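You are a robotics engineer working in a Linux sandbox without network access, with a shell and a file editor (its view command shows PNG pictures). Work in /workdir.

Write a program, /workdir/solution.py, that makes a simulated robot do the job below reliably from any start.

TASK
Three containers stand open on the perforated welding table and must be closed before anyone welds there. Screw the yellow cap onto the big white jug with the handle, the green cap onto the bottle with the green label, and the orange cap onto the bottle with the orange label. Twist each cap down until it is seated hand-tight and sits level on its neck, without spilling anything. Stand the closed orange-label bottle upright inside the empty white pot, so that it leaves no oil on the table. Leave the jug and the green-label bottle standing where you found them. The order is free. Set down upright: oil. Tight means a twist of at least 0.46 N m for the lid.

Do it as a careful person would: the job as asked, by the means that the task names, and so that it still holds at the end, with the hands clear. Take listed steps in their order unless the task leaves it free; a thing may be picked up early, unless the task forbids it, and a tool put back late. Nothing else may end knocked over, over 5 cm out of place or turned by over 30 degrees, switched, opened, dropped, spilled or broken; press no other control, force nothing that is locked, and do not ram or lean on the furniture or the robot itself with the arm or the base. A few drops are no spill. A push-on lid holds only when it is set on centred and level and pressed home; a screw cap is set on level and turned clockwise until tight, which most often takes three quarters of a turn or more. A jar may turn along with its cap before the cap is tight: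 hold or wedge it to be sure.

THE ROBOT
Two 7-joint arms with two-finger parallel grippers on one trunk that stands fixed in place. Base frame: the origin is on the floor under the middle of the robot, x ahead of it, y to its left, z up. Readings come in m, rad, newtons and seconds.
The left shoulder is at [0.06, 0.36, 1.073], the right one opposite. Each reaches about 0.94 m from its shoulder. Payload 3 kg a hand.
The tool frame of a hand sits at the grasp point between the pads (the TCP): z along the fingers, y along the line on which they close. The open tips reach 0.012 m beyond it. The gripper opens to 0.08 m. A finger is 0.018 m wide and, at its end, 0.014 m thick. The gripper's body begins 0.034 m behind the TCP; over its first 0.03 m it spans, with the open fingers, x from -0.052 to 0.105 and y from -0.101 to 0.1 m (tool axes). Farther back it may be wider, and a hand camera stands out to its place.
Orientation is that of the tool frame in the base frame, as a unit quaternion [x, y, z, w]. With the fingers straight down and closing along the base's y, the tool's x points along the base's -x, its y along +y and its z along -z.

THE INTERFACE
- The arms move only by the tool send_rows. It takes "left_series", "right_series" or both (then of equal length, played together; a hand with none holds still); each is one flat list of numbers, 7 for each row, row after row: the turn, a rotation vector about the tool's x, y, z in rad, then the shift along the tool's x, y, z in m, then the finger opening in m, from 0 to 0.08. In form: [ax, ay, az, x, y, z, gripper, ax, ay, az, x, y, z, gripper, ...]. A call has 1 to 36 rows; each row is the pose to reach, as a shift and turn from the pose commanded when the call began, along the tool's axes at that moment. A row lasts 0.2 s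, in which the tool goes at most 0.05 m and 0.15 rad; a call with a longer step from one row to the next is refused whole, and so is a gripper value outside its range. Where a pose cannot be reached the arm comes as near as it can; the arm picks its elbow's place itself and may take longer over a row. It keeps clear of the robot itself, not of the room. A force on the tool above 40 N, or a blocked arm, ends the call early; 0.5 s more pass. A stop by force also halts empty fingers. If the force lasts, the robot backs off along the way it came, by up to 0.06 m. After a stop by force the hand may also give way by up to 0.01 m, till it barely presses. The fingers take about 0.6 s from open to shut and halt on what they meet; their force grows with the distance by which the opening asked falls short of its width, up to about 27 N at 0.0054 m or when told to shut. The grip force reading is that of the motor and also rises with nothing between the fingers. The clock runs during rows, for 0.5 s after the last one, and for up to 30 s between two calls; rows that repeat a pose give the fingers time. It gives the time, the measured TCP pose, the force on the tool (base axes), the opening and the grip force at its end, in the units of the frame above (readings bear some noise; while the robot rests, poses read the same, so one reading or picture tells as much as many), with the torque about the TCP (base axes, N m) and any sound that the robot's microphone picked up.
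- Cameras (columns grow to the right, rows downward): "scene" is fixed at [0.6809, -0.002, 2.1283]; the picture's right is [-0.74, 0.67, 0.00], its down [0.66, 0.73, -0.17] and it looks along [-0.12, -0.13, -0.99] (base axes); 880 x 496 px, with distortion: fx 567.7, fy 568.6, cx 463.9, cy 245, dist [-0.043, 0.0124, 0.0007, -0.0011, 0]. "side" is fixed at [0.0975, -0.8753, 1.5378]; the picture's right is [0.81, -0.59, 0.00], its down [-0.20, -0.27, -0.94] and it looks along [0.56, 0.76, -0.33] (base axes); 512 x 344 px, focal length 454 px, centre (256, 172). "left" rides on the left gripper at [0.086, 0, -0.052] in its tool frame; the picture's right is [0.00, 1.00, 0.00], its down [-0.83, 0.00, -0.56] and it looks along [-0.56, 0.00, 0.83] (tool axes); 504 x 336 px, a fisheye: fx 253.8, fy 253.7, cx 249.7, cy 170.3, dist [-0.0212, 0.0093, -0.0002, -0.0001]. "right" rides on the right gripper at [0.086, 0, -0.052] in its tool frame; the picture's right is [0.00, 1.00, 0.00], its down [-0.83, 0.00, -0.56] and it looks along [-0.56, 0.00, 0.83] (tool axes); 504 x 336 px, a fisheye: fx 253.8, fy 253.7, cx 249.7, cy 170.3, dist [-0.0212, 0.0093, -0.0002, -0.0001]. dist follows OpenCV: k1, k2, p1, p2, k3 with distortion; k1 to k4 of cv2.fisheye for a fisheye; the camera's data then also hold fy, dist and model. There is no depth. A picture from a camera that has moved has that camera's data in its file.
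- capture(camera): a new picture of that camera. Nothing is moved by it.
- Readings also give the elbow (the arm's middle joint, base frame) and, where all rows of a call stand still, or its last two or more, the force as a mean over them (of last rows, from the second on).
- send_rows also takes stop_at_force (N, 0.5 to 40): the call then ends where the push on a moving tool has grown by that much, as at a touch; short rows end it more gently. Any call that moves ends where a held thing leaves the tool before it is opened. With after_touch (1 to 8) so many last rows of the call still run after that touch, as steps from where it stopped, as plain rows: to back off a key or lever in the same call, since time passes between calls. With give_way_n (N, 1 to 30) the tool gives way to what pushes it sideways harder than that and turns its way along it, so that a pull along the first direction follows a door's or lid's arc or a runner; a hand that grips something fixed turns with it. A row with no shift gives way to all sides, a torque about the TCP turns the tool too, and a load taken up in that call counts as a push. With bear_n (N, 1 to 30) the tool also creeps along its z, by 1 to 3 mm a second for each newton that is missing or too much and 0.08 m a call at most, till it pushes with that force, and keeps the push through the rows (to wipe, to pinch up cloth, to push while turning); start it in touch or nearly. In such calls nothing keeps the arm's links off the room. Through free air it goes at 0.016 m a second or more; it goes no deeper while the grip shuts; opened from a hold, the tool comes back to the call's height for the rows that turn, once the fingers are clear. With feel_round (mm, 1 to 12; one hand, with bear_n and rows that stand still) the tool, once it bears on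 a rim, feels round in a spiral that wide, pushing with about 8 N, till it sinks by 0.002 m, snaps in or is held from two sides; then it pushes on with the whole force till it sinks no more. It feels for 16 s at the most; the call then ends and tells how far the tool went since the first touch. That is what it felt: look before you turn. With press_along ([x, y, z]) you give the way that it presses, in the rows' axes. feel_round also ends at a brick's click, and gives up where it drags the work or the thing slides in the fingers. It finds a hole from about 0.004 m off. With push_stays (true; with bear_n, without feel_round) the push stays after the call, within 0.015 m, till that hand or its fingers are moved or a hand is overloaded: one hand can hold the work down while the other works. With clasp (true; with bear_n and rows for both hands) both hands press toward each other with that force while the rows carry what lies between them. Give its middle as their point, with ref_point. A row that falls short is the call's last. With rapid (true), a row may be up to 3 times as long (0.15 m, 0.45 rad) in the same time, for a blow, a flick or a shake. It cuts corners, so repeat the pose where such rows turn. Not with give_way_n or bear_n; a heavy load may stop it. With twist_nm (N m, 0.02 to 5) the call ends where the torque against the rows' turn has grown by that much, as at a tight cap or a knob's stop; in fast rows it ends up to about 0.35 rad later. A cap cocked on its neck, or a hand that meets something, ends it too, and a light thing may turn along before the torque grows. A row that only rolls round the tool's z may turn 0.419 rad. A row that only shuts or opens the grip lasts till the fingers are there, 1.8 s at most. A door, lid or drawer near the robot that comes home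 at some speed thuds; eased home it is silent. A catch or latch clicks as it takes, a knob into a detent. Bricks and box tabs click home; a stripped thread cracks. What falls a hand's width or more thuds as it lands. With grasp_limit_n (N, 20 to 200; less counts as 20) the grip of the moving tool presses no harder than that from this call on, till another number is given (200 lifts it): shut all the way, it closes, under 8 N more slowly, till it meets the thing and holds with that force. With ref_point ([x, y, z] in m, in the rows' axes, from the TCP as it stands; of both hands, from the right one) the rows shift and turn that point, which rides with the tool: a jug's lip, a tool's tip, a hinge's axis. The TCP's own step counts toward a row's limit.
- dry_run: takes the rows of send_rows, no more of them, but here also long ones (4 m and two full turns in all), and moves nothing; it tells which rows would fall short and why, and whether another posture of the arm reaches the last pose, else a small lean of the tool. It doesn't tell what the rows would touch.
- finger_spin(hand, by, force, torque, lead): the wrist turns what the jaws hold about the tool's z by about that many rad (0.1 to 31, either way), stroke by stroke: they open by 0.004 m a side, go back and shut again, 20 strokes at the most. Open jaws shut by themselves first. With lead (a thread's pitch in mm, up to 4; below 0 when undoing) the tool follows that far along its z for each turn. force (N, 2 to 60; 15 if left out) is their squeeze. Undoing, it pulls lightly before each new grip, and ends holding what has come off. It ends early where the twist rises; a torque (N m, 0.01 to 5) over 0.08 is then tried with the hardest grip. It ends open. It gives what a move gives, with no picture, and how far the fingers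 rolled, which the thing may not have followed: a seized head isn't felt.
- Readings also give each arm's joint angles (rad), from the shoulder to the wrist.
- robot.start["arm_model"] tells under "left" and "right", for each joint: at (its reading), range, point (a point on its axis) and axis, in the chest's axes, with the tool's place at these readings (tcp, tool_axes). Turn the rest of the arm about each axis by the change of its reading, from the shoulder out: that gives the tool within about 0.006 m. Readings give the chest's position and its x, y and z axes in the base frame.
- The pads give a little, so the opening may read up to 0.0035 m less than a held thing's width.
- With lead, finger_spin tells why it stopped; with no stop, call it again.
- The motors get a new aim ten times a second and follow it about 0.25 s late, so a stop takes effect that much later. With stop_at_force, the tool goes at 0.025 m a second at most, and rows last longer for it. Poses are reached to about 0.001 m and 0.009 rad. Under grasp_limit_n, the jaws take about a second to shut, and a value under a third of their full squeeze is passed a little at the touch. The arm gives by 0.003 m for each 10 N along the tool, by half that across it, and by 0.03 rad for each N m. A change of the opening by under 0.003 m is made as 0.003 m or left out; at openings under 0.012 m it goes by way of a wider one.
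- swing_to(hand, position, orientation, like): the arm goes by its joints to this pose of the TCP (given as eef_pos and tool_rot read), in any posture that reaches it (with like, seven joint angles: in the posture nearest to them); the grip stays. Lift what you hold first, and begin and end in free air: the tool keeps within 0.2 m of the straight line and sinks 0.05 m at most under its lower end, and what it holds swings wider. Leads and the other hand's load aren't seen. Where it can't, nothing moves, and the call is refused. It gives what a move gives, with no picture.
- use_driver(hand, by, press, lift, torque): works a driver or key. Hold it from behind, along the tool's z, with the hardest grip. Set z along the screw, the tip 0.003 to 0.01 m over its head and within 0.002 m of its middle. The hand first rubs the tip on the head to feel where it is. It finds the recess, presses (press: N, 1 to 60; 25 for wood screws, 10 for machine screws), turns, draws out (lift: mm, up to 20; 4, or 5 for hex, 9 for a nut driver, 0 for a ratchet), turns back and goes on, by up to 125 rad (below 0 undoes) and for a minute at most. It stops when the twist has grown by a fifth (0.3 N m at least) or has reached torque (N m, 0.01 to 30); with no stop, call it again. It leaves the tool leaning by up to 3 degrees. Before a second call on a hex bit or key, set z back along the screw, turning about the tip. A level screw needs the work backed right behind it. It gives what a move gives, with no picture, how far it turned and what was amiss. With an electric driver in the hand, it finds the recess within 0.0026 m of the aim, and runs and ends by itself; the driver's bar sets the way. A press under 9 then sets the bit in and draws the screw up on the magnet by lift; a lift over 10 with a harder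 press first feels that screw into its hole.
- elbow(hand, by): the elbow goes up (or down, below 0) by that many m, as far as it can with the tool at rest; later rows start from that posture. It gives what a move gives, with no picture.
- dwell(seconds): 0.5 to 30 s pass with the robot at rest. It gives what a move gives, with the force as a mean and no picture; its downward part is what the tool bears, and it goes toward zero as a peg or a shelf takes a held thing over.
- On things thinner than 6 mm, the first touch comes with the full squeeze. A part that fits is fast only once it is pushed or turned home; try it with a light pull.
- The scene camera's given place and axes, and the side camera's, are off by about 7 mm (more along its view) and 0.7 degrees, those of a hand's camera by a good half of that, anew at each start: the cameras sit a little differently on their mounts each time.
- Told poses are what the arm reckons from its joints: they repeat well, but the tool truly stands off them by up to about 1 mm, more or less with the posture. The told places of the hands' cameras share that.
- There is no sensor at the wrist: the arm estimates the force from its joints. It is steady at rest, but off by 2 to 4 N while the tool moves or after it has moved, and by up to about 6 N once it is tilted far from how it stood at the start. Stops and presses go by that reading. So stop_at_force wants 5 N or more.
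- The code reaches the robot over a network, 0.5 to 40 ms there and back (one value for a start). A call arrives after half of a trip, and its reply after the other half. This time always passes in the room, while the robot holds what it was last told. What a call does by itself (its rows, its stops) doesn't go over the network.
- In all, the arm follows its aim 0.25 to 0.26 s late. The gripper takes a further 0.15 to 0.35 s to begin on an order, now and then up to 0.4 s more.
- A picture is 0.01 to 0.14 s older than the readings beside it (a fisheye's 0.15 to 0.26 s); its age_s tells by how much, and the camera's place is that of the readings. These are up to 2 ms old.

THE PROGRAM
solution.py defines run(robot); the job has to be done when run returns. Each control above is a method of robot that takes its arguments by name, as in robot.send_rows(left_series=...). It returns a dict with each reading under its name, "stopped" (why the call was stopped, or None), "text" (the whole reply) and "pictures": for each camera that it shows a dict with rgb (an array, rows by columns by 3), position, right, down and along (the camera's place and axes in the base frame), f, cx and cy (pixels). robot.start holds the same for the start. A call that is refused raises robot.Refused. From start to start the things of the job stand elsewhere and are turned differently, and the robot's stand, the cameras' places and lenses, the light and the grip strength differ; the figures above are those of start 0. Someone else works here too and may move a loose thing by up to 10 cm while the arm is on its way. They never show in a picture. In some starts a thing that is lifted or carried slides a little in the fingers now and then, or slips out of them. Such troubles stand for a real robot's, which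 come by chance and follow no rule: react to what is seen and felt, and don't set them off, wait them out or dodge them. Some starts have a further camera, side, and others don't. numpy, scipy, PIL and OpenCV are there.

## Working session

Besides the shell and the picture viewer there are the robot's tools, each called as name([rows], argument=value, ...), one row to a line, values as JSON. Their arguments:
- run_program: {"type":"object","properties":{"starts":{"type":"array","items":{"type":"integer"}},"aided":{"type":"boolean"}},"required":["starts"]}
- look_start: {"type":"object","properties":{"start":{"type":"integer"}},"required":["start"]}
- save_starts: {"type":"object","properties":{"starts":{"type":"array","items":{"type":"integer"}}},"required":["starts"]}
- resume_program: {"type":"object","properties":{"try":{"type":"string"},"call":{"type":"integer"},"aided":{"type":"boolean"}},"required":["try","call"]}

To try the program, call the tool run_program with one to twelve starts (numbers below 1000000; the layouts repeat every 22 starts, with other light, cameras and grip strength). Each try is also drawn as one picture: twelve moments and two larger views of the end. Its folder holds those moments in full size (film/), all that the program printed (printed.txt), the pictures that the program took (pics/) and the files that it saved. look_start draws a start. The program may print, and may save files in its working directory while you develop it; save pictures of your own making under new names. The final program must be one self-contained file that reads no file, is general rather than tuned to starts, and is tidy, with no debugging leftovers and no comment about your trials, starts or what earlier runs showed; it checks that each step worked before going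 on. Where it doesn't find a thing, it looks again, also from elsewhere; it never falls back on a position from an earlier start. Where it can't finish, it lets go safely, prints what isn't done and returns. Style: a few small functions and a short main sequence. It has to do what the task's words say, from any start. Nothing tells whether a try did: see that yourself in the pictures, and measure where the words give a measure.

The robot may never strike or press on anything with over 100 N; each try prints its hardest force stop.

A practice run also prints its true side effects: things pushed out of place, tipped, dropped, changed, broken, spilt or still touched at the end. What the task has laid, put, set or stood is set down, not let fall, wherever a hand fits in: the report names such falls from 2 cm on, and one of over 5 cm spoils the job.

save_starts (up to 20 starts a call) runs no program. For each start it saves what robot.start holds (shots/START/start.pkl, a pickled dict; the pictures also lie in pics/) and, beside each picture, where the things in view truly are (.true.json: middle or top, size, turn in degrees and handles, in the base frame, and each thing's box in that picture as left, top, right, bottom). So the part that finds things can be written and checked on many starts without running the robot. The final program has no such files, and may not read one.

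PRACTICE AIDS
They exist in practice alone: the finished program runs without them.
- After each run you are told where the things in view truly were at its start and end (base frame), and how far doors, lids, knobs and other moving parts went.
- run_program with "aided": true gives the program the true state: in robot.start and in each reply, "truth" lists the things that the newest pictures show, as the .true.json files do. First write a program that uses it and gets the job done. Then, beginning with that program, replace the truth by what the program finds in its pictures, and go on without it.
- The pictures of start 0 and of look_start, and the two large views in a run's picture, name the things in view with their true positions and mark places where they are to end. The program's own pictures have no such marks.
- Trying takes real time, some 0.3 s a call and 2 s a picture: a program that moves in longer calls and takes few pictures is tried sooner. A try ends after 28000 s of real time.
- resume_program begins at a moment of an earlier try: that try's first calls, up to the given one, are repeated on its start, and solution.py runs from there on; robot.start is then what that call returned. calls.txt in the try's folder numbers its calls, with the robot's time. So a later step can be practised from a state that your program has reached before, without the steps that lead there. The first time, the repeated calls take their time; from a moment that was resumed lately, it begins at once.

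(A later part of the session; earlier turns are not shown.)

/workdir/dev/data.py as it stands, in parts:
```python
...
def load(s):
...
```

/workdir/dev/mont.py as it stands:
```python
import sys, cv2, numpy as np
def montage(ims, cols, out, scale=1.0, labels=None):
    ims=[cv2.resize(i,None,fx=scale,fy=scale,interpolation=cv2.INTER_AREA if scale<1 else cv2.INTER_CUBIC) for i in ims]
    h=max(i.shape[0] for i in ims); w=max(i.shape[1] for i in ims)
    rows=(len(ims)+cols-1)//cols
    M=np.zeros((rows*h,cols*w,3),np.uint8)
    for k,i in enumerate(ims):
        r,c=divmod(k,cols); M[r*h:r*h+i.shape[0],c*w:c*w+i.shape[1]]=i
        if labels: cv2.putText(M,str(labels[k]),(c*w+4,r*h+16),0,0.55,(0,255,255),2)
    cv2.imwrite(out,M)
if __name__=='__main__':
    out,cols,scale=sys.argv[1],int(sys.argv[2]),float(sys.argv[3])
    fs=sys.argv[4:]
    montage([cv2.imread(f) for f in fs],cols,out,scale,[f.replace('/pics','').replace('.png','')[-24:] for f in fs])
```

```bash
cd /workdir/dev && cat p3a.py && cat e15.py && cat spy.py && cat t8.py && cat v6.py
```

```text
# ---------------------------------------------------------------- steps

class Bench:
    def __init__(self, robot):
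        self.robot=robot
        self.arms = [Arm(robot, 'left'), Arm(robot, 'right')]
        self.jug, self.oil, self.coolant, self.pot = job_things()
        self.vessels = [self.jug, self.oil, self.coolant]
        self.things = [*self.vessels, self.pot, *(v.cap for v in self.vessels)]
        self.log=[]; self.truth={}

    def others(self, *some):
        return [t for t in self.things if t not in some]

    def snap(self, cam, tag, arm=None):
        r=self.robot.capture(camera=cam)
        self.log.append(dict(tag=tag,cam=cam,pic=r['pictures'][cam],truth=r.get('truth'),read={k:v for k,v in (arm.reading.items() if arm else []) if k.startswith(cam)}))
        self.now={}
        for t in r.get('truth') or []:
            k={'grease remover jug':self.jug,'coolant concentrate bottle':self.coolant,'gear oil bottle':self.oil,'drip pot':self.pot}.get(t['name'])
            c=np.array(t.get('centre',t.get('top')))
            if t['name']=='lid':
                if max(t['size'][:2])>0.044: k=self.jug.cap
                elif self.oil.cap.place is not None: k=min((self.oil.cap,self.coolant.cap),key=lambda q:np.linalg.norm((q.place-c)[:2]))
                if k is not self.jug.cap and k is not None and self.oil.cap not in self.things and np.linalg.norm((c-self.oil.place)[:2])<0.02: k=self.oil.cap
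                if arm and arm.taken_at is not None and np.linalg.norm(c-arm.pose[:3])<0.03: k=self.held if self.held.cap is None else self.held.cap
            if k is None: continue
            p=c-[0,0,k.height/2] if k is not self.pot else np.array([*c[:2],TABLE])
            self.truth[k]=self.now[k]=(p,np.radians(t.get('yaw',0)),t)
        return r

    def survey(self):
        for arm in self.arms: arm.go_home()
        self.snap('scene','home')
        for arm in self.arms:
            s=arm.sign
            self.snap(arm.side,'home',arm)
            for p in ([0.52,0.42*s,1.39,-1.4*s,-0.3],[0.52,0.24*s,1.37,-0.2*s,-0.2],[0.52,0.02*s,1.33,1.2*s,-0.45]):
                arm.move(np.array(p)); self.snap(arm.side,'survey',arm)
            arm.go_home()
        for k,(p,y,t) in self.truth.items(): k.place=p; k.yaw=y if k is self.jug else 0
        if self.oil.cap.place is None:
            self.oil.cap.place=np.array([*(self.jug.cap.place[:2]+[0.01,0.12]),TABLE]); self.coolant.cap.place=self.oil.cap.place+[0,0.12,0]

    def sight(self, arm, thing):
        self.snap(arm.side,'sight '+thing.name,arm)
        if thing not in self.now: print('  not in truth',thing.name); return np.zeros(5)
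        shift=self.now[thing][0]-thing.place; shift[2]=0
        if np.linalg.norm(shift)>0.015: print('  MOVED',thing.name,shift); raise Setback('moved')
        thing.place=thing.place+shift
        return np.array([*shift,0,0])

    def inhand(self, arm, thing, tag):
        self.snap(arm.side,'hand '+tag+' '+thing.name,arm)
        if thing in self.now:
            p,y,t=self.now[thing]; d=Rotation.from_euler('z',-arm.pose[3]).apply(p+[0,0,thing.grip]-arm.pose[:3])
            print('  inhand',tag,np.round(d*1000,1),{k:v for k,v in t.items() if k not in('name','centre','size','box','yaw')},arm.read('gripper_width'))


def withdraw(arm):
    """Goes back the way it came, and puts back what it still holds."""
    for pose in arm.trail[::-1]:
        if pose is arm.taken_at:
            arm.glide(pose + 0.012 * UP)
            arm.lower(pose)
            arm.grip(arm.opening_before)
            arm.taken_at = None
        else:
            arm.glide(pose)
    arm.go_home()


def carry(bench, thing, goal, lift, receiver=None):
    plan = plan_carry(bench.arms, thing, goal, lift, bench.others(thing))
    if not plan:
        raise Setback(f'there is no free way to carry the {thing.name}')
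    arm, (gate, hover, take, up, via, over, put, away, leave) = plan.arm, plan.path
    print('carry',thing.name,arm.side,np.round(np.degrees(take[3:])))
    width = 2 * (thing.cap if thing.cap and thing.cap not in bench.things else thing).rim[0]
    arm.opening = arm.opening_before = width + 0.02
    arm.move(gate, hover)
    shift = bench.sight(arm, thing)
    take = take + shift
    arm.move(take + 0.028 * UP)
    arm.move(take, stop_at_force=8)
    arm.take(width)
    arm.taken_at = take; bench.held=thing
    bench.inhand(arm,thing,'taken')
    arm.move(up + shift)
    arm.move(via, over); bench.inhand(arm,thing,'over')
    put = put - 0.02 * UP + (bench.sight(arm, receiver) if receiver else 0)
    arm.move(put + min(lift, 0.018) * UP)
    high=arm.lower(put); print('  lowered',round(high*1000,1),arm.read('contact_force'),np.round((arm.pose-put)[:2]*1000,1))
    if high > 0.004:
        raise Setback(f'the {thing.name} did not come down all the way')
    thing.place = np.array([*arm.pose[:2], goal[2]])
    bench.inhand(arm,thing,'down')
    arm.grip(width + 0.014)
    arm.taken_at, arm.trail = None, [leave]
    arm.move(put + 0.025 * UP, away); bench.sight(arm,thing)
    arm.move(leave); arm.go_home()


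def tighten(bench, vessel):
    cap=vessel.cap
    turn, hold = plan_closing(bench.arms, vessel, vessel.place, bench.others(vessel, cap))
    print('tighten',vessel.name,turn.arm.side,np.round(np.degrees(turn.path[2,3])),hold and np.round(np.degrees(hold.path[2,3])))
    if hold:
        gate, hover, pose = hold.path
        hold.arm.move(gate, hover)
        pose = pose + bench.sight(hold.arm, cap)
        hold.arm.move(pose + 0.125 * UP, pose + 0.06*UP, pace=0.02)
        hold.arm.move(pose, stop_at_force=8)
        print('  hold',hold.arm.grip(0),hold.arm.read('contact_force'),hold.arm.read('joint angles'),np.round(hold.posture,2))
    arm, (gate, hover, pose, _) = turn.arm, turn.path
    width=2*cap.radius
    arm.opening = width + 0.012
    arm.move(gate, hover)
    bench.sight(arm, cap)
    pose = np.array([*cap.place + [0, 0, cap.grip - 0.002], *pose[3:]])
    arm.move(pose + 0.028 * UP)
    arm.move(pose, stop_at_force=8)
    def rel():
        bench.snap(arm.side,'twisted '+vessel.name,arm)
        if cap in bench.now and vessel in bench.now:
            a,b=bench.now[cap],bench.now[vessel]; print('     rel',round(np.degrees(b[1]-a[1])%360,1),'vessel',round(np.degrees(b[1]),1),np.round((a[0]-b[0])*1000,1),np.round(b[0],4))
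    rel()
    push=8 if hold else 15
    torques=[]; ht=[]; done=False; seat=None
    for stroke in range(3):
        arm.take(width); gf=arm.read('grasp_force')
        arm.send(np.zeros((12,6)),arm.pose[3],bear_n=push)
        for i in range(int(STROKE/0.12)):
            arm.send([[0,0,0.12,0,0,0]],arm.pose[3],bear_n=push)
            torques.append(arm.read('wrist_torque')[2]); 
            if hold: ht.append(arm.reading[hold.arm.side+'_wrist_torque'][2])
            g=np.mean(torques[-3:])-np.mean(torques[:20])
            if len(torques)>23 and g>0.27 and seat is None: seat=len(torques)
            if seat and len(torques)>=seat+7: done=True; break
        print('  stroke',len(torques),'grip',gf,'F',arm.read('contact_force'),'z',arm.pose[2])
        arm.send([[0, 0, 0, 0, 0, -0.0004 * push]], arm.pose[3])
        arm.grip(width+0.012); rel()
        if done: break
        arm.glide(pose+0.003*UP); arm.glide(pose)
    b=np.mean(torques[:20]); print('  T',round(b,2),round(np.std(torques[:20]),2),' '.join(f'{100*(t-b):.0f}' for t in torques[28:]))
    if hold: b=np.mean(ht[:20]); print('  H',round(b,2),round(np.std(ht[:20]),2),' '.join(f'{-100*(t-b):.0f}' for t in ht[28:]))
    arm.move(pose+0.028*UP,hover,gate); arm.go_home()
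    if hold:
        hold.arm.grip(0.08); hold.arm.trail.pop(); withdraw(hold.arm)
    bench.things.remove(cap)

TORQUES=[0.7]
def run(robot):
    import pickle,traceback
    bench=Bench(robot)
    try:
        bench.survey()
        floor=Delaunay([t.place[:2] for t in bench.things])
        for v in bench.vessels:
            home=v.place.copy()
            spot=work_spot(bench.arms,v,bench.others(v),floor)
            moved=spot is not v.place
            if moved: carry(bench,v,spot,0.008)
            carry(bench,v.cap,v.place+[0,0,v.height+0.0064-v.cap.height],HOVER,v)
            tighten(bench,v)
            if v is bench.oil: carry(bench,v,bench.pot.place+[0,0,0.004],0.095,bench.pot)
            elif moved: carry(bench,v,home,0.008)
    except Exception:
        print(traceback.format_exc()[-700:]); bench.snap('scene','fail')
        for a in bench.arms: bench.snap(a.side,'fail',a); print(a.reading['text'][:300])
    pickle.dump(dict(log=bench.log,start={k:v for k,v in robot.start.items() if k!='pictures'}),open('log.pkl','wb'))


# ---------------------------------------------------------------- steps

class Bench:
    def __init__(self, robot):
        self.robot=robot
        self.arms = [Arm(robot, 'left'), Arm(robot, 'right')]
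        self.jug, self.oil, self.coolant, self.pot = job_things()
        self.vessels = [self.jug, self.oil, self.coolant]
        self.things = [*self.vessels, self.pot, *(v.cap for v in self.vessels)]
        self.log=[]; self.truth={}

    def others(self, *some):
        return [t for t in self.things if t not in some]

    def snap(self, cam, tag, arm=None):
        if arm: arm.note(self.robot.dwell(seconds=0.5),arm.pose[3])
        r=self.robot.capture(camera=cam)
        self.log.append(dict(tag=tag,cam=cam,pic=r['pictures'][cam],truth=r.get('truth'),read={k:v for k,v in (arm.reading.items() if arm else []) if k.startswith(cam)}))
        self.now={}
        for t in r.get('truth') or []:
            k={'grease remover jug':self.jug,'coolant concentrate bottle':self.coolant,'gear oil bottle':self.oil,'drip pot':self.pot}.get(t['name'])
            c=np.array(t.get('centre',t.get('top')))
            if t['name']=='lid':
                if max(t['size'][:2])>0.044: k=self.jug.cap
                elif self.oil.cap.place is not None: k=min((self.oil.cap,self.coolant.cap),key=lambda q:np.linalg.norm((q.place-c)[:2]))
                if k is not self.jug.cap and k is not None and self.oil.cap not in self.things and np.linalg.norm((c-self.oil.place)[:2])<0.02: k=self.oil.cap
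                if arm and arm.taken_at is not None and np.linalg.norm(c-arm.pose[:3])<0.03: k=self.held if self.held.cap is None else self.held.cap
            if k is None: continue
            p=c-[0,0,k.height/2] if k is not self.pot else np.array([*c[:2],TABLE])
            self.truth[k]=self.now[k]=(p,np.radians(t.get('yaw',0)),t)
        return r

    def survey(self):
        for arm in self.arms: arm.go_home()
        self.snap('scene','home')
        for arm in self.arms:
            s=arm.sign
            self.snap(arm.side,'home',arm)
            for p in ([0.54,0.44*s,1.39,-1.4*s,-0.3],[0.58,0.26*s,1.36,-0.2*s,-0.1],[0.56,0.02*s,1.33,1.2*s,-0.45]):
                arm.move(np.array(p)); self.snap(arm.side,'survey',arm)
            arm.go_home()
        for k,(p,y,t) in self.truth.items(): k.place=p; k.yaw=y if k is self.jug else 0
        if self.oil.cap.place is None:
            self.oil.cap.place=np.array([*(self.jug.cap.place[:2]+[0.01,0.12]),TABLE]); self.coolant.cap.place=self.oil.cap.place+[0,0.12,0]

    def sight(self, arm, thing):
        self.snap(arm.side,'sight '+thing.name,arm)
        if thing not in self.now: print('  not in truth',thing.name); return np.zeros(5)
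        shift=self.now[thing][0]-thing.place; shift[2]=0
        if np.linalg.norm(shift)>0.015: print('  MOVED',thing.name,shift); raise Setback('moved')
        thing.place=thing.place+shift
        return np.array([*shift,0,0])

    def inhand(self, arm, thing, tag):
        self.snap(arm.side,'hand '+tag+' '+thing.name,arm)
        if thing in self.now:
            p,y,t=self.now[thing]; d=Rotation.from_euler('z',-arm.pose[3]).apply(p+[0,0,thing.grip]-arm.pose[:3])
            print('  inhand',tag,np.round(d*1000,1),t.get('tilt'),arm.read('gripper_width'))


def withdraw(arm):
    """Goes back the way it came, and puts back what it still holds."""
    for pose in arm.trail[::-1]:
        if pose is arm.taken_at:
            arm.glide(pose + 0.012 * UP)
            arm.lower(pose)
            arm.grip(arm.opening_before)
            arm.taken_at = None
        else:
            arm.glide(pose)
    arm.go_home()



def visit(bench, thing, goal, receiver):
    plan = plan_carry(bench.arms, thing, goal, HOVER, bench.others(thing))
    if not plan:
        print('no plan',thing.name); return
    arm, (gate, hover, take, up, via, over, put, away, leave) = plan.arm, plan.path
    width = 2 * thing.rim[0]
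    arm.opening = arm.opening_before = width + 0.02
    try:
        arm.move(gate, hover)
        shift = bench.sight(arm, thing)
        take = take + shift
        arm.move(take + 0.028 * UP)
        arm.move(take, stop_at_force=8)
        arm.take(width)
        arm.taken_at = take; bench.held=thing
        bench.inhand(arm,thing,'taken')
        arm.move(up + shift)
        arm.move(via, over); bench.inhand(arm,thing,'over')
    except Setback as e: print('SETBACK',e); bench.snap(arm.side,'setback',arm)
    withdraw(arm)

def run(robot):
    import pickle,traceback
    robot=Spy(robot); bench=Bench(robot)
    try:
        bench.survey()
        for v in bench.vessels:
            visit(bench,v.cap,v.place+[0,0,v.height+0.0064-v.cap.height],v)
    except Exception:
        print(traceback.format_exc()[-700:])
    pickle.dump(dict(log=bench.log,start={k:v for k,v in robot.start.items() if k!='pictures'}),open('log.pkl','wb'))

class Spy:
    def __init__(s,robot): s.r=robot; s.n=0
    def __getattr__(s,k):
        f=getattr(s.r,k)
        if k in('start','Refused'): return f
        def call(**kw):
            r=f(**kw); s.n+=1
            if r.get('stopped') and not ('stop_at_force' in kw and kw['stop_at_force']==6) or 'sound' in r.get('text','').lower():
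                side='left' if 'left_series' in kw else 'right'; t=r.get('text',''); i=t.lower().find('sound')
                print('   !',s.n,r.get('time_s'),r.get('stopped'),r.get(side+'_eef_pos'),t[i:i+80] if i>=0 else '')
            return r
        return call
import data,sys,pickle
from t6 import *
from mont import montage
ims=[]; name=sys.argv[1]
for s in range(44,66):
    D=data.load(s); T=D['T']; out,mounts,S,things,V=survey(D)
    th=[t for t in things if t.name==name][0]
    for l in D['log'][9:]:
        if l['tag']==('hand over '+th.cap.name if th.cap else 'sight '+name):
            v=View(l['pic'],mounts[l['cam']])
            q,e=search([v],th,th.place,0.015,0.001); q2,share=trace(v,th,q)
            print(s,np.round((q[:2]-T[name])*1000,1),np.round((q2[:2]-T[name])*1000,1),'%.2f %.2f r %.1f'%(e,share,trace.last[0]*1000))
            u=v.pixels(q2+[0,0,th.rim[2]]); u0=np.round(u).astype(int)-55
            im=cv2.resize(np.pad(l['pic']['rgb'],((60,60),(60,60),(0,0)))[u0[1]+60:u0[1]+170,u0[0]+60:u0[0]+170,::-1],None,fx=3,fy=3,interpolation=cv2.INTER_CUBIC)
            for p in v.pixels(trace.last[1]): cv2.circle(im,tuple(np.round((p-u0+0.5)*3-0.5).astype(int).tolist()),1,(0,0,255),-1)
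            ims.append(im)
montage(ims,6,'m1.png',1)
import pickle,sys,cv2
from mont import montage
D=pickle.load(open(sys.argv[1],'rb'))
idx=[int(a) for a in sys.argv[4:]]
montage([D['log'][i]['pic']['rgb'][:,:,::-1].copy() for i in idx],int(sys.argv[2]),'m1.png',float(sys.argv[3]),[f"{i} {D['log'][i]['tag']}" for i in idx])
```

```bash
cd /workdir/dev && ls ../runs | tr '\n' ' ' | cut -c1-3000; echo; python3 -c "
import data
D=data.load(45)
for i,l in enumerate(D['log']): print(i,l['tag'],l['cam'])
print(D['log'][11]['truth'])
print({k:v for k,v in D['log'][11]['pic'].items() if k!='rgb'})
"; python3 v6.py ../runs/02*_start45/log.pkl 3 1.2 9 10 11 12 13 14 15 16 17
```

```text
003_start0 004_start0 005_start0 006_start0 007_start0 008_start0 009_start1 010_start0 010_start1 011_start10 011_start11 011_start2 011_start3 011_start4 011_start5 011_start6 011_start7 011_start8 011_start9 012_start12 012_start13 012_start14 012_start15 012_start16 012_start17 012_start18 012_start19 012_start20 012_start21 013_start0 014_start0 015_start10 015_start16 015_start2 015_start3 015_start5 015_start7 016_start10 017_start10 018_start2 019_start2 020_start22 020_start23 020_start24 020_start25 020_start26 020_start27 020_start28 020_start29 020_start30 020_start31 020_start32 021_start33 021_start34 021_start35 021_start36 021_start37 021_start38 021_start39 021_start40 021_start41 021_start42 021_start43 022_start25 023_start44 023_start45 023_start46 023_start47 023_start48 023_start49 023_start50 023_start51 023_start52 023_start53 023_start54 024_start48 024_start55 024_start56 024_start57 024_start58 024_start59 024_start60 024_start61 024_start62 024_start63 024_start64 024_start65 

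0 home scene
1 home left
2 survey left
3 survey left
4 survey left
5 home right
6 survey right
7 survey right
8 survey right
9 sight orange cap right
10 hand taken orange cap right
11 hand over orange cap right
12 sight green cap left
13 hand taken green cap left
14 hand over green cap left
[{'name': 'grease remover jug', 'centre': [0.681, -0.285, 1.074], 'size': [0.17, 0.118, 0.268], 'yaw': 16.0, 'tilt': 0, 'foot_top_z': [0.94, 1.208], 'handles': [[0.748, -0.266, 1.111]]}, {'name': 'coolant concentrate bottle', 'centre': [0.584, 0.218, 1.039], 'size': [0.08, 0.08, 0.198], 'yaw': 167.0, 'tilt': 0, 'foot_top_z': [0.94, 1.138]}, {'name': 'gear oil bottle', 'centre': [0.732, -0.076, 1.029], 'size': [0.072, 0.072, 0.178], 'yaw': 69.0, 'tilt': 0, 'foot_top_z': [0.94, 1.118]}, {'name': 'drip pot', 'top': [0.73, 0.286, 0.944], 'size': [0.072, 0.072], 'yaw': -8.0}, {'name': 'lid', 'centre': [0.732, -0.076, 1.176], 'size': [0.038, 0.038, 0.016], 'yaw': -90.0, 'tilt': 0, 'foot_top_z': [1.168, 1.184]}, {'name': 'lid', 'centre': [0.64, -0.14, 0.951], 'size': [0.048, 0.048, 0.022], 'yaw': -90.0, 'tilt': 0, 'foot_top_z': [0.94, 0.962]}, {'name': 'lid', 'centre': [0.65, 0.1, 0.948], 'size': [0.038, 0.038, 0.016], 'yaw': -90.0, 'tilt': 0, 'foot_top_z': [0.94, 0.956]}, {'name': 'steel plate', 'centre': [0.946, -0.128, 0.944], 'size': [0.14, 0.08, 0.008], 'yaw': -86.0, 'tilt': 0, 'foot_top_z': [0.94, 0.948]}, {'name': 'tacked weld coupon', 'centre': [0.966, 0.102, 0.943], 'size': [0.12, 0.08, 0.006], 'yaw': -90.0, 'tilt': 0, 'foot_top_z': [0.94, 0.946]}, {'name': 'drip pot', 'centre': [0.73, 0.286, 0.975], 'size': [0.116, 0.113, 0.07], 'yaw': -8.0, 'tilt': 0, 'foot_top_z': [0.94, 1.01]}, {'name': 'steel wire brush', 'centre': [0.904, -0.383, 0.959], 'size': [0.23, 0.026, 0.038], 'yaw': -82.0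, 'tilt': 0, 'foot_top_z': [0.94, 0.978]}, {'name': 'hand file', 'centre': [1.028, -0.354, 0.949], 'size': [0.31, 0.025, 0.025], 'yaw': -87.0, 'tilt': 2, 'foot_top_z': [0.931, 0.967]}, {'name': 'welding magnet', 'centre': [1.108, -0.067, 0.948], 'size': [0.1, 0.065, 0.015], 'yaw': -70.0, 'tilt': 0, 'foot_top_z': [0.941, 0.956]}]
{'position': array([ 0.6378, -0.0928,  1.217 ]), 'right': array([-0.1684,  0.9857,  0.0032]), 'down': array([0.6853, 0.1148, 0.7192]), 'along': array([ 0.7085,  0.1233, -0.6948]), 'f': 253.8, 'cx': 249.7, 'cy': 170.3, 'fy': 253.7, 'dist': array([-0.0212,  0.0093, -0.0002, -0.0001]), 'model': 'fisheye', 'age_s': 0.213}Traceback (most recent call last):
  File "/workdir/dev/v6.py", line 5, in <module>
    montage([D['log'][i]['pic']['rgb'][:,:,::-1].copy() for i in idx],int(sys.argv[2]),'m1.png',float(sys.argv[3]),[f"{i} {D['log'][i]['tag']}" for i in idx])
             ~~~~~~~~^^^
IndexError: list index out of range
```

View /workdir/dev/m1.png

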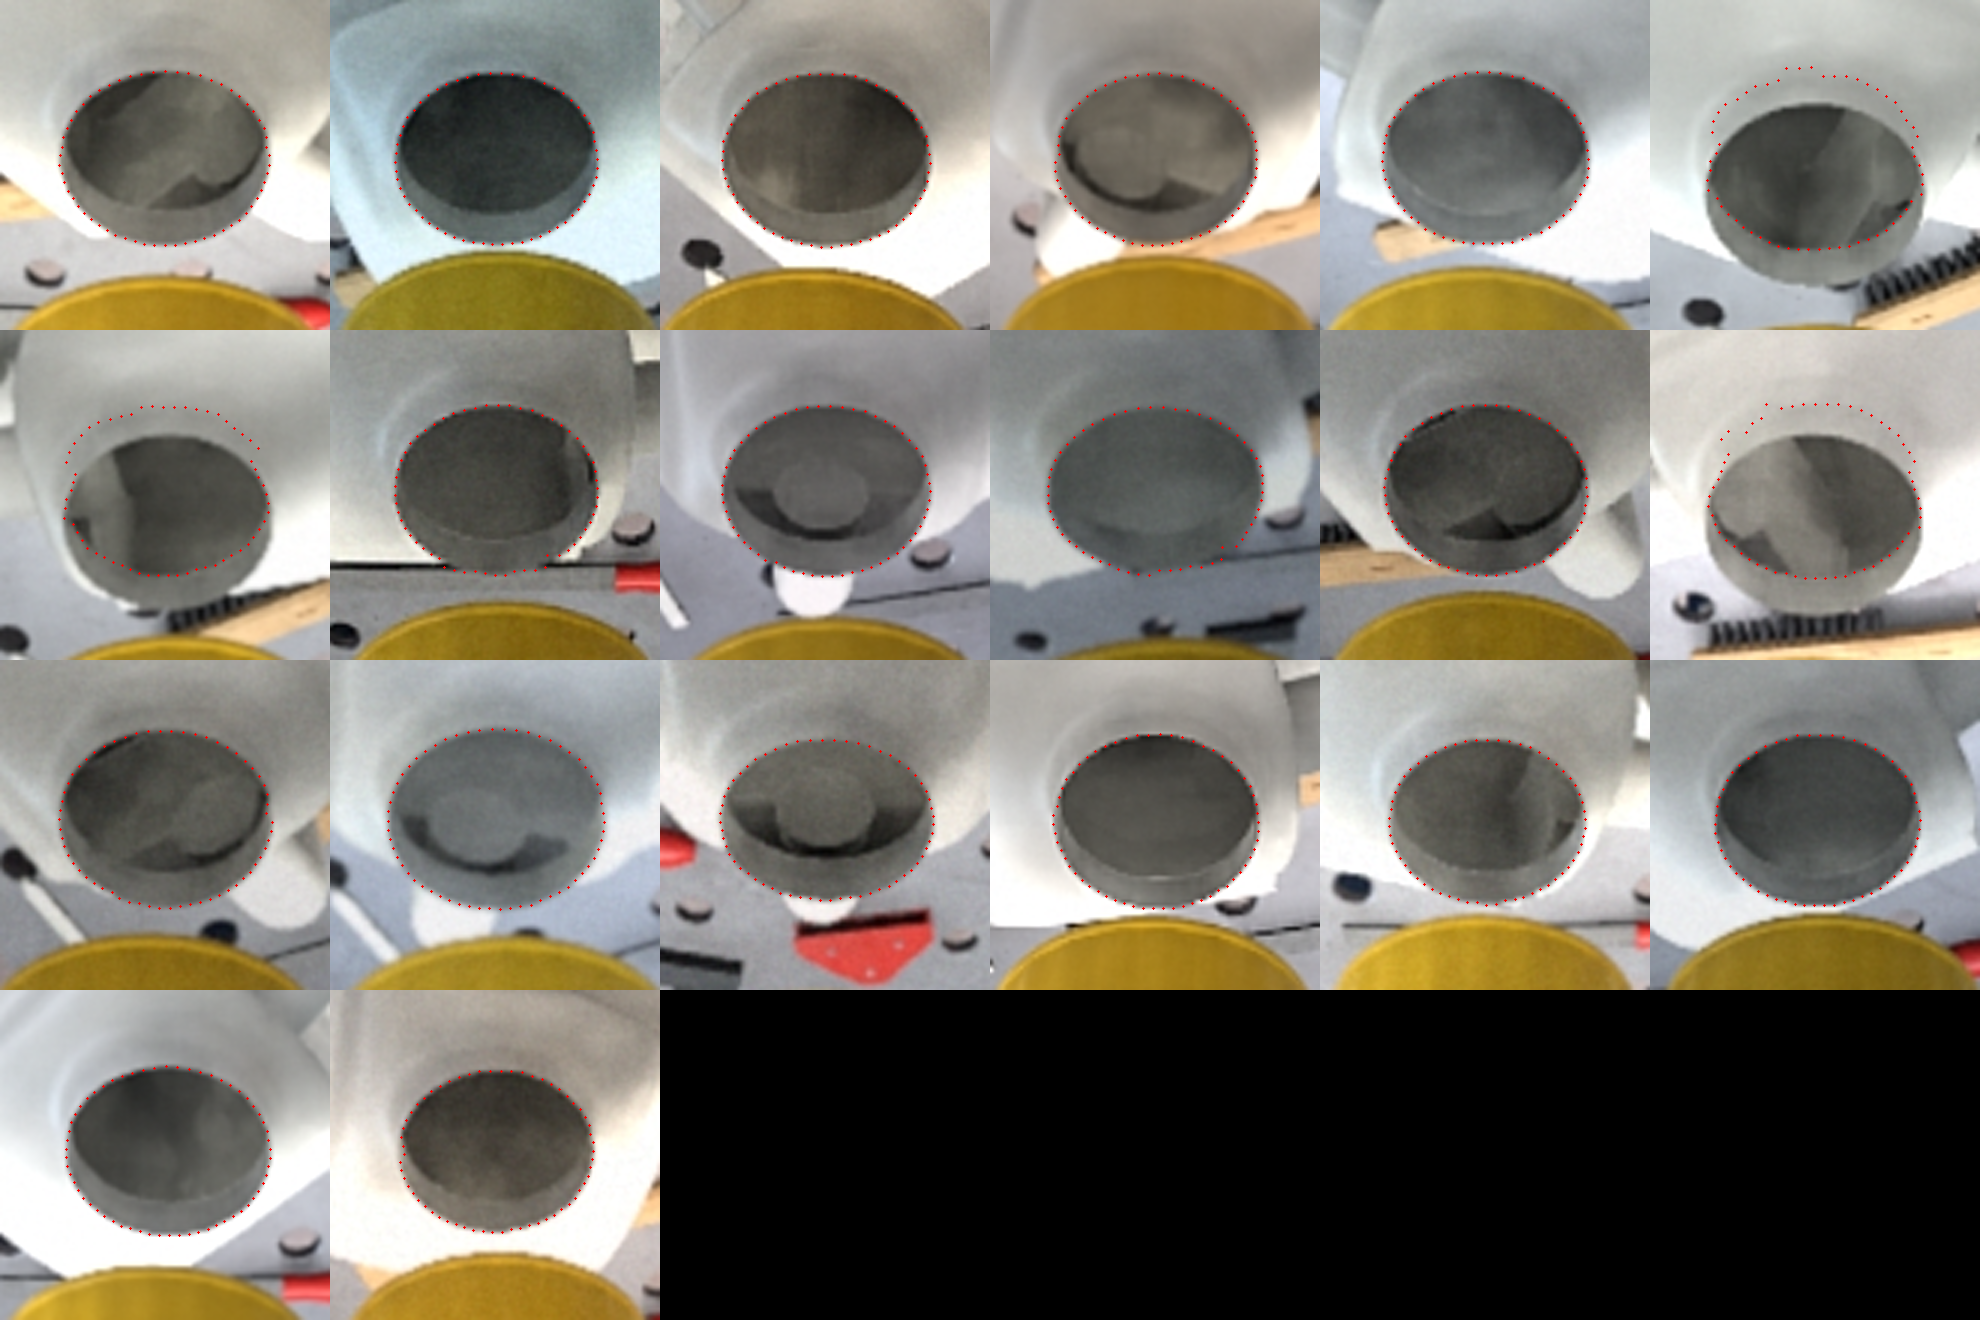

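```bash
cd /workdir/dev && python3 v6.py ../runs/023_start46/log.pkl 3 1.2 9 10 11 12 13 14 15 16 17
```

```text
(no output)
```

View /workdir/dev/m1.png

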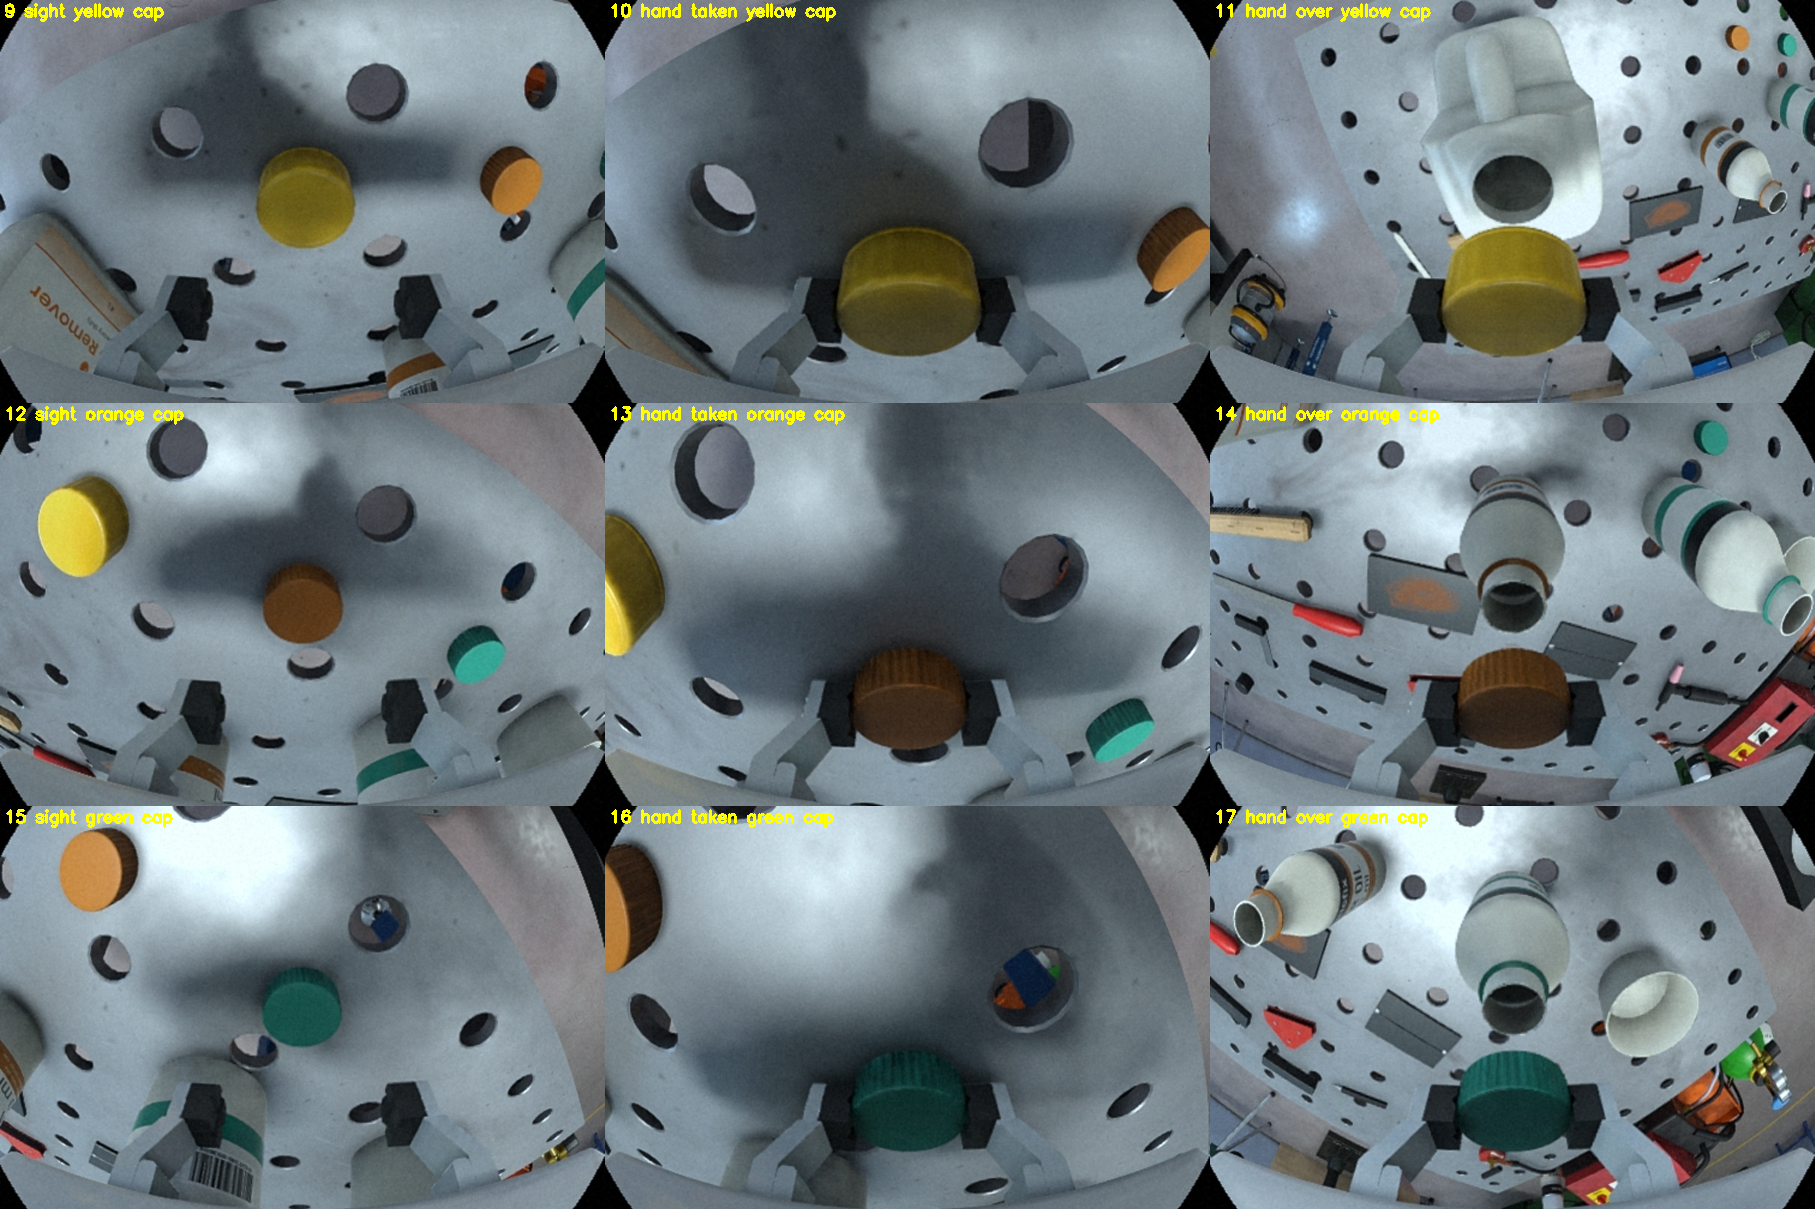

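```bash
cd /workdir/dev && cat e12.py; grep -l SETBACK ../runs/*/printed.txt; python3 - <<'E'
import pickle,glob
for f in sorted(glob.glob('../runs/02*/log.pkl')):
    D=pickle.load(open(f,'rb'))
    idx=[i for i,l in enumerate(D['log']) if l['tag']=='setback']
    if idx: print(f,idx,len(D['log']),[[ (t['centre'],t['tilt']) for t in D['log'][i]['truth'] if t['name']=='lid'] for i in idx])
D=pickle.load(open('../runs/015_start5/log.pkl','rb'))
print([(i,l['tag']) for i,l in enumerate(D['log'])][9:])
E
```

```text
def run(robot):
    import pickle
    r=robot.dwell(seconds=0.5)
    st=pickle.load(open('/workdir/runs/015_start2/log.pkl','rb'))['start'] if False else None
    arm=Arm.__new__(Arm); arm.robot=robot; arm.side='right'; arm.opening=0; arm.trail=[]; arm.note(r,0)
    def tr():
        T=robot.capture(camera='right')['truth']
        b=[t for t in T if t['name'].startswith('grease')][0]; l=[t for t in T if t['name']=='lid' and np.hypot(*(np.array(t['centre'])-b['centre'])[:2])<0.02][0]
        return np.array(b['centre']),b['yaw'],np.array(l['centre']),l['tilt']
    top=arm.pose.copy(); top[4]=0
    def go(off):
        b,y,l,t=tr(); p=top.copy(); p[:2]=b[:2]+off; return b,p
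    for k,(d,a) in enumerate([(2,0),(2,130),(3,250),(3.5,60)]):
        arm.glide(np.array([*arm.pose[:2],top[2]+0.006,*top[3:]]),pace=0.01)
        off=d*0.001*np.array([np.cos(np.radians(a)),np.sin(np.radians(a))]); b,p=go(off)
        arm.glide(p+0.006*UP); arm.glide(p+0.004*UP); hi=arm.lower(p-0.015*UP); t0=arm.reading['time_s']
        stop=arm.send(np.zeros((2,6)),arm.pose[3],bear_n=8,feel_round=5)
        b2,y,l,t=tr(); print('feel',d,a,'hi %.1f'%(hi*1e3),'t %.1f'%(arm.reading['time_s']-t0),stop,'sank %.1f'%((top[2]-arm.pose[2])*1e3),'jug',np.round((b2-b)*1e3),y,'cap-tcp',np.round((l-arm.pose[:3])*1e3,1),t)
        arm.send([[0,0,0,0,0,-0.004]],arm.pose[3])
    for k,(d,a) in enumerate([(0,0),(2,0),(2,90),(2,180),(3,270),(3,45),(3,135)]):
        arm.glide(np.array([*arm.pose[:2],top[2]+0.012,*top[3:]]),pace=0.01)
        off=d*0.001*np.array([np.cos(np.radians(a)),np.sin(np.radians(a))]); b,p=go(off)
        head=np.array([np.cos(p[3]),np.sin(p[3]),0]); tilt=0.2
        def at(x,z,th):
            # middle of the cap's mouth at x along the heading, z above the rim; tilt th
            q=p.copy(); q[4]=th; q[:3]+=head*(x-0.019*np.sin(th))+[0,0,z+0.019*(np.cos(th)-1)]; return q
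        t0=arm.reading['time_s']
        arm.glide(at(-0.005,0.008,tilt)); arm.glide(at(-0.005,0.0005,tilt),pace=0.004); arm.glide(at(0.003,0.0005,tilt),pace=0.003); f1=arm.read('contact_force')
        arm.glide(at(0.003,-0.002,tilt/2),pace=0.002); arm.glide(at(0.003,-0.0045,0),pace=0.002); f2=arm.read('contact_force')
        hi=arm.lower(at(0.003,-0.015,0))
        b2,y,l,t=tr(); print('hook',d,a,'hi %.1f'%(hi*1e3),'t %.1f'%(arm.reading['time_s']-t0),f1,f2,'jug',np.round((b2-b)*1e3),y,'cap-tcp',np.round((l-arm.pose[:3])*1e3,1),t)
../runs/023_start54/printed.txt
../runs/024_start57/printed.txt
../runs/023_start54/log.pkl [14] 15 [[]]
../runs/024_start57/log.pkl [11] 18 [[([0.5, -0.02, 0.948], 0)]]
[(9, 'sight yellow cap'), (10, 'hand taken yellow cap'), (11, 'hand over yellow cap'), (12, 'sight jug'), (13, 'hand down yellow cap'), (14, 'sight yellow cap'), (15, 'sight yellow cap'), (16, 'twisted jug'), (17, 'twisted jug'), (18, 'twisted jug'), (19, 'twisted jug'), (20, 'sight orange-label bottle'), (21, 'hand taken orange-label bottle'), (22, 'hand over orange-label bottle'), (23, 'hand down orange-label bottle'), (24, 'sight orange-label bottle'), (25, 'sight orange cap'), (26, 'hand taken orange cap'), (27, 'hand over orange cap'), (28, 'sight orange-label bottle'), (29, 'hand down orange cap'), (30, 'sight orange cap'), (31, 'sight orange cap'), (32, 'sight orange cap'), (33, 'twisted orange-label bottle'), (34, 'twisted orange-label bottle'), (35, 'twisted orange-label bottle'), (36, 'twisted orange-label bottle'), (37, 'sight orange-label bottle'), (38, 'hand taken orange-label bottle'), (39, 'hand over orange-label bottle'), (40, 'sight pot'), (41, 'hand down orange-label bottle'), (42, 'sight orange-label bottle'), (43, 'sight green cap'), (44, 'hand taken green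 cap'), (45, 'hand over green cap'), (46, 'sight green-label bottle'), (47, 'hand down green cap'), (48, 'sight green cap'), (49, 'sight green cap'), (50, 'sight green cap'), (51, 'twisted green-label bottle'), (52, 'twisted green-label bottle'), (53, 'twisted green-label bottle'), (54, 'twisted green-label bottle')]
```

```bash
cd /workdir/dev && python3 v6.py ../runs/015_start5/log.pkl 4 1 14 15 16 19 20 21 22 30 31 32 37 38 40 41 42 48; grep -l SETBACK ../runs/*/printed.txt | xargs cat | cut -c1-250; ls ../runs/022_start25 ../runs/020_start25; grep -c . ../runs/020_start25/printed.txt; cat ../runs/020_start25/printed.txt | cut -c1-200
```

```text
  inhand taken [0.1 0.  0. ] 0 0.0463
  inhand over [-0.8 -0.6 -5. ] 2 0.0461
no plan orange cap
  inhand taken [0.2 0.2 1. ] 0 0.0365
SETBACK the left arm did not get through: stopped in row 7 (left hand): the held thing left the tool; the commanded pose is now the measured one
  inhand taken [-0.4 -0.2  0.5] 0 0.0472
   ! 40 51.8 stopped in row 3 (right hand): the held thing left the tool; the commanded pose is now the measured one [0.4804, -0.2432, 1.2708] 
SETBACK the right arm did not get through: stopped in row 3 (right hand): the held thing left the tool; the commanded pose is now the measured one
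  inhand taken [ 0.1 -0.3 -0.3] 0 0.0364
  inhand over [-0.1  0.5 -2.8] 0 0.0364
  inhand taken [-0.1  0.1 -0. ] 0 0.0364
  inhand over [0.1 0.3 0.4] 0 0.0364
../runs/020_start25:
calls.txt
film.png
log.pkl
printed.txt
solution.py

../runs/022_start25:
calls.txt
film.png
log.pkl
printed.txt
solution.py
0
```

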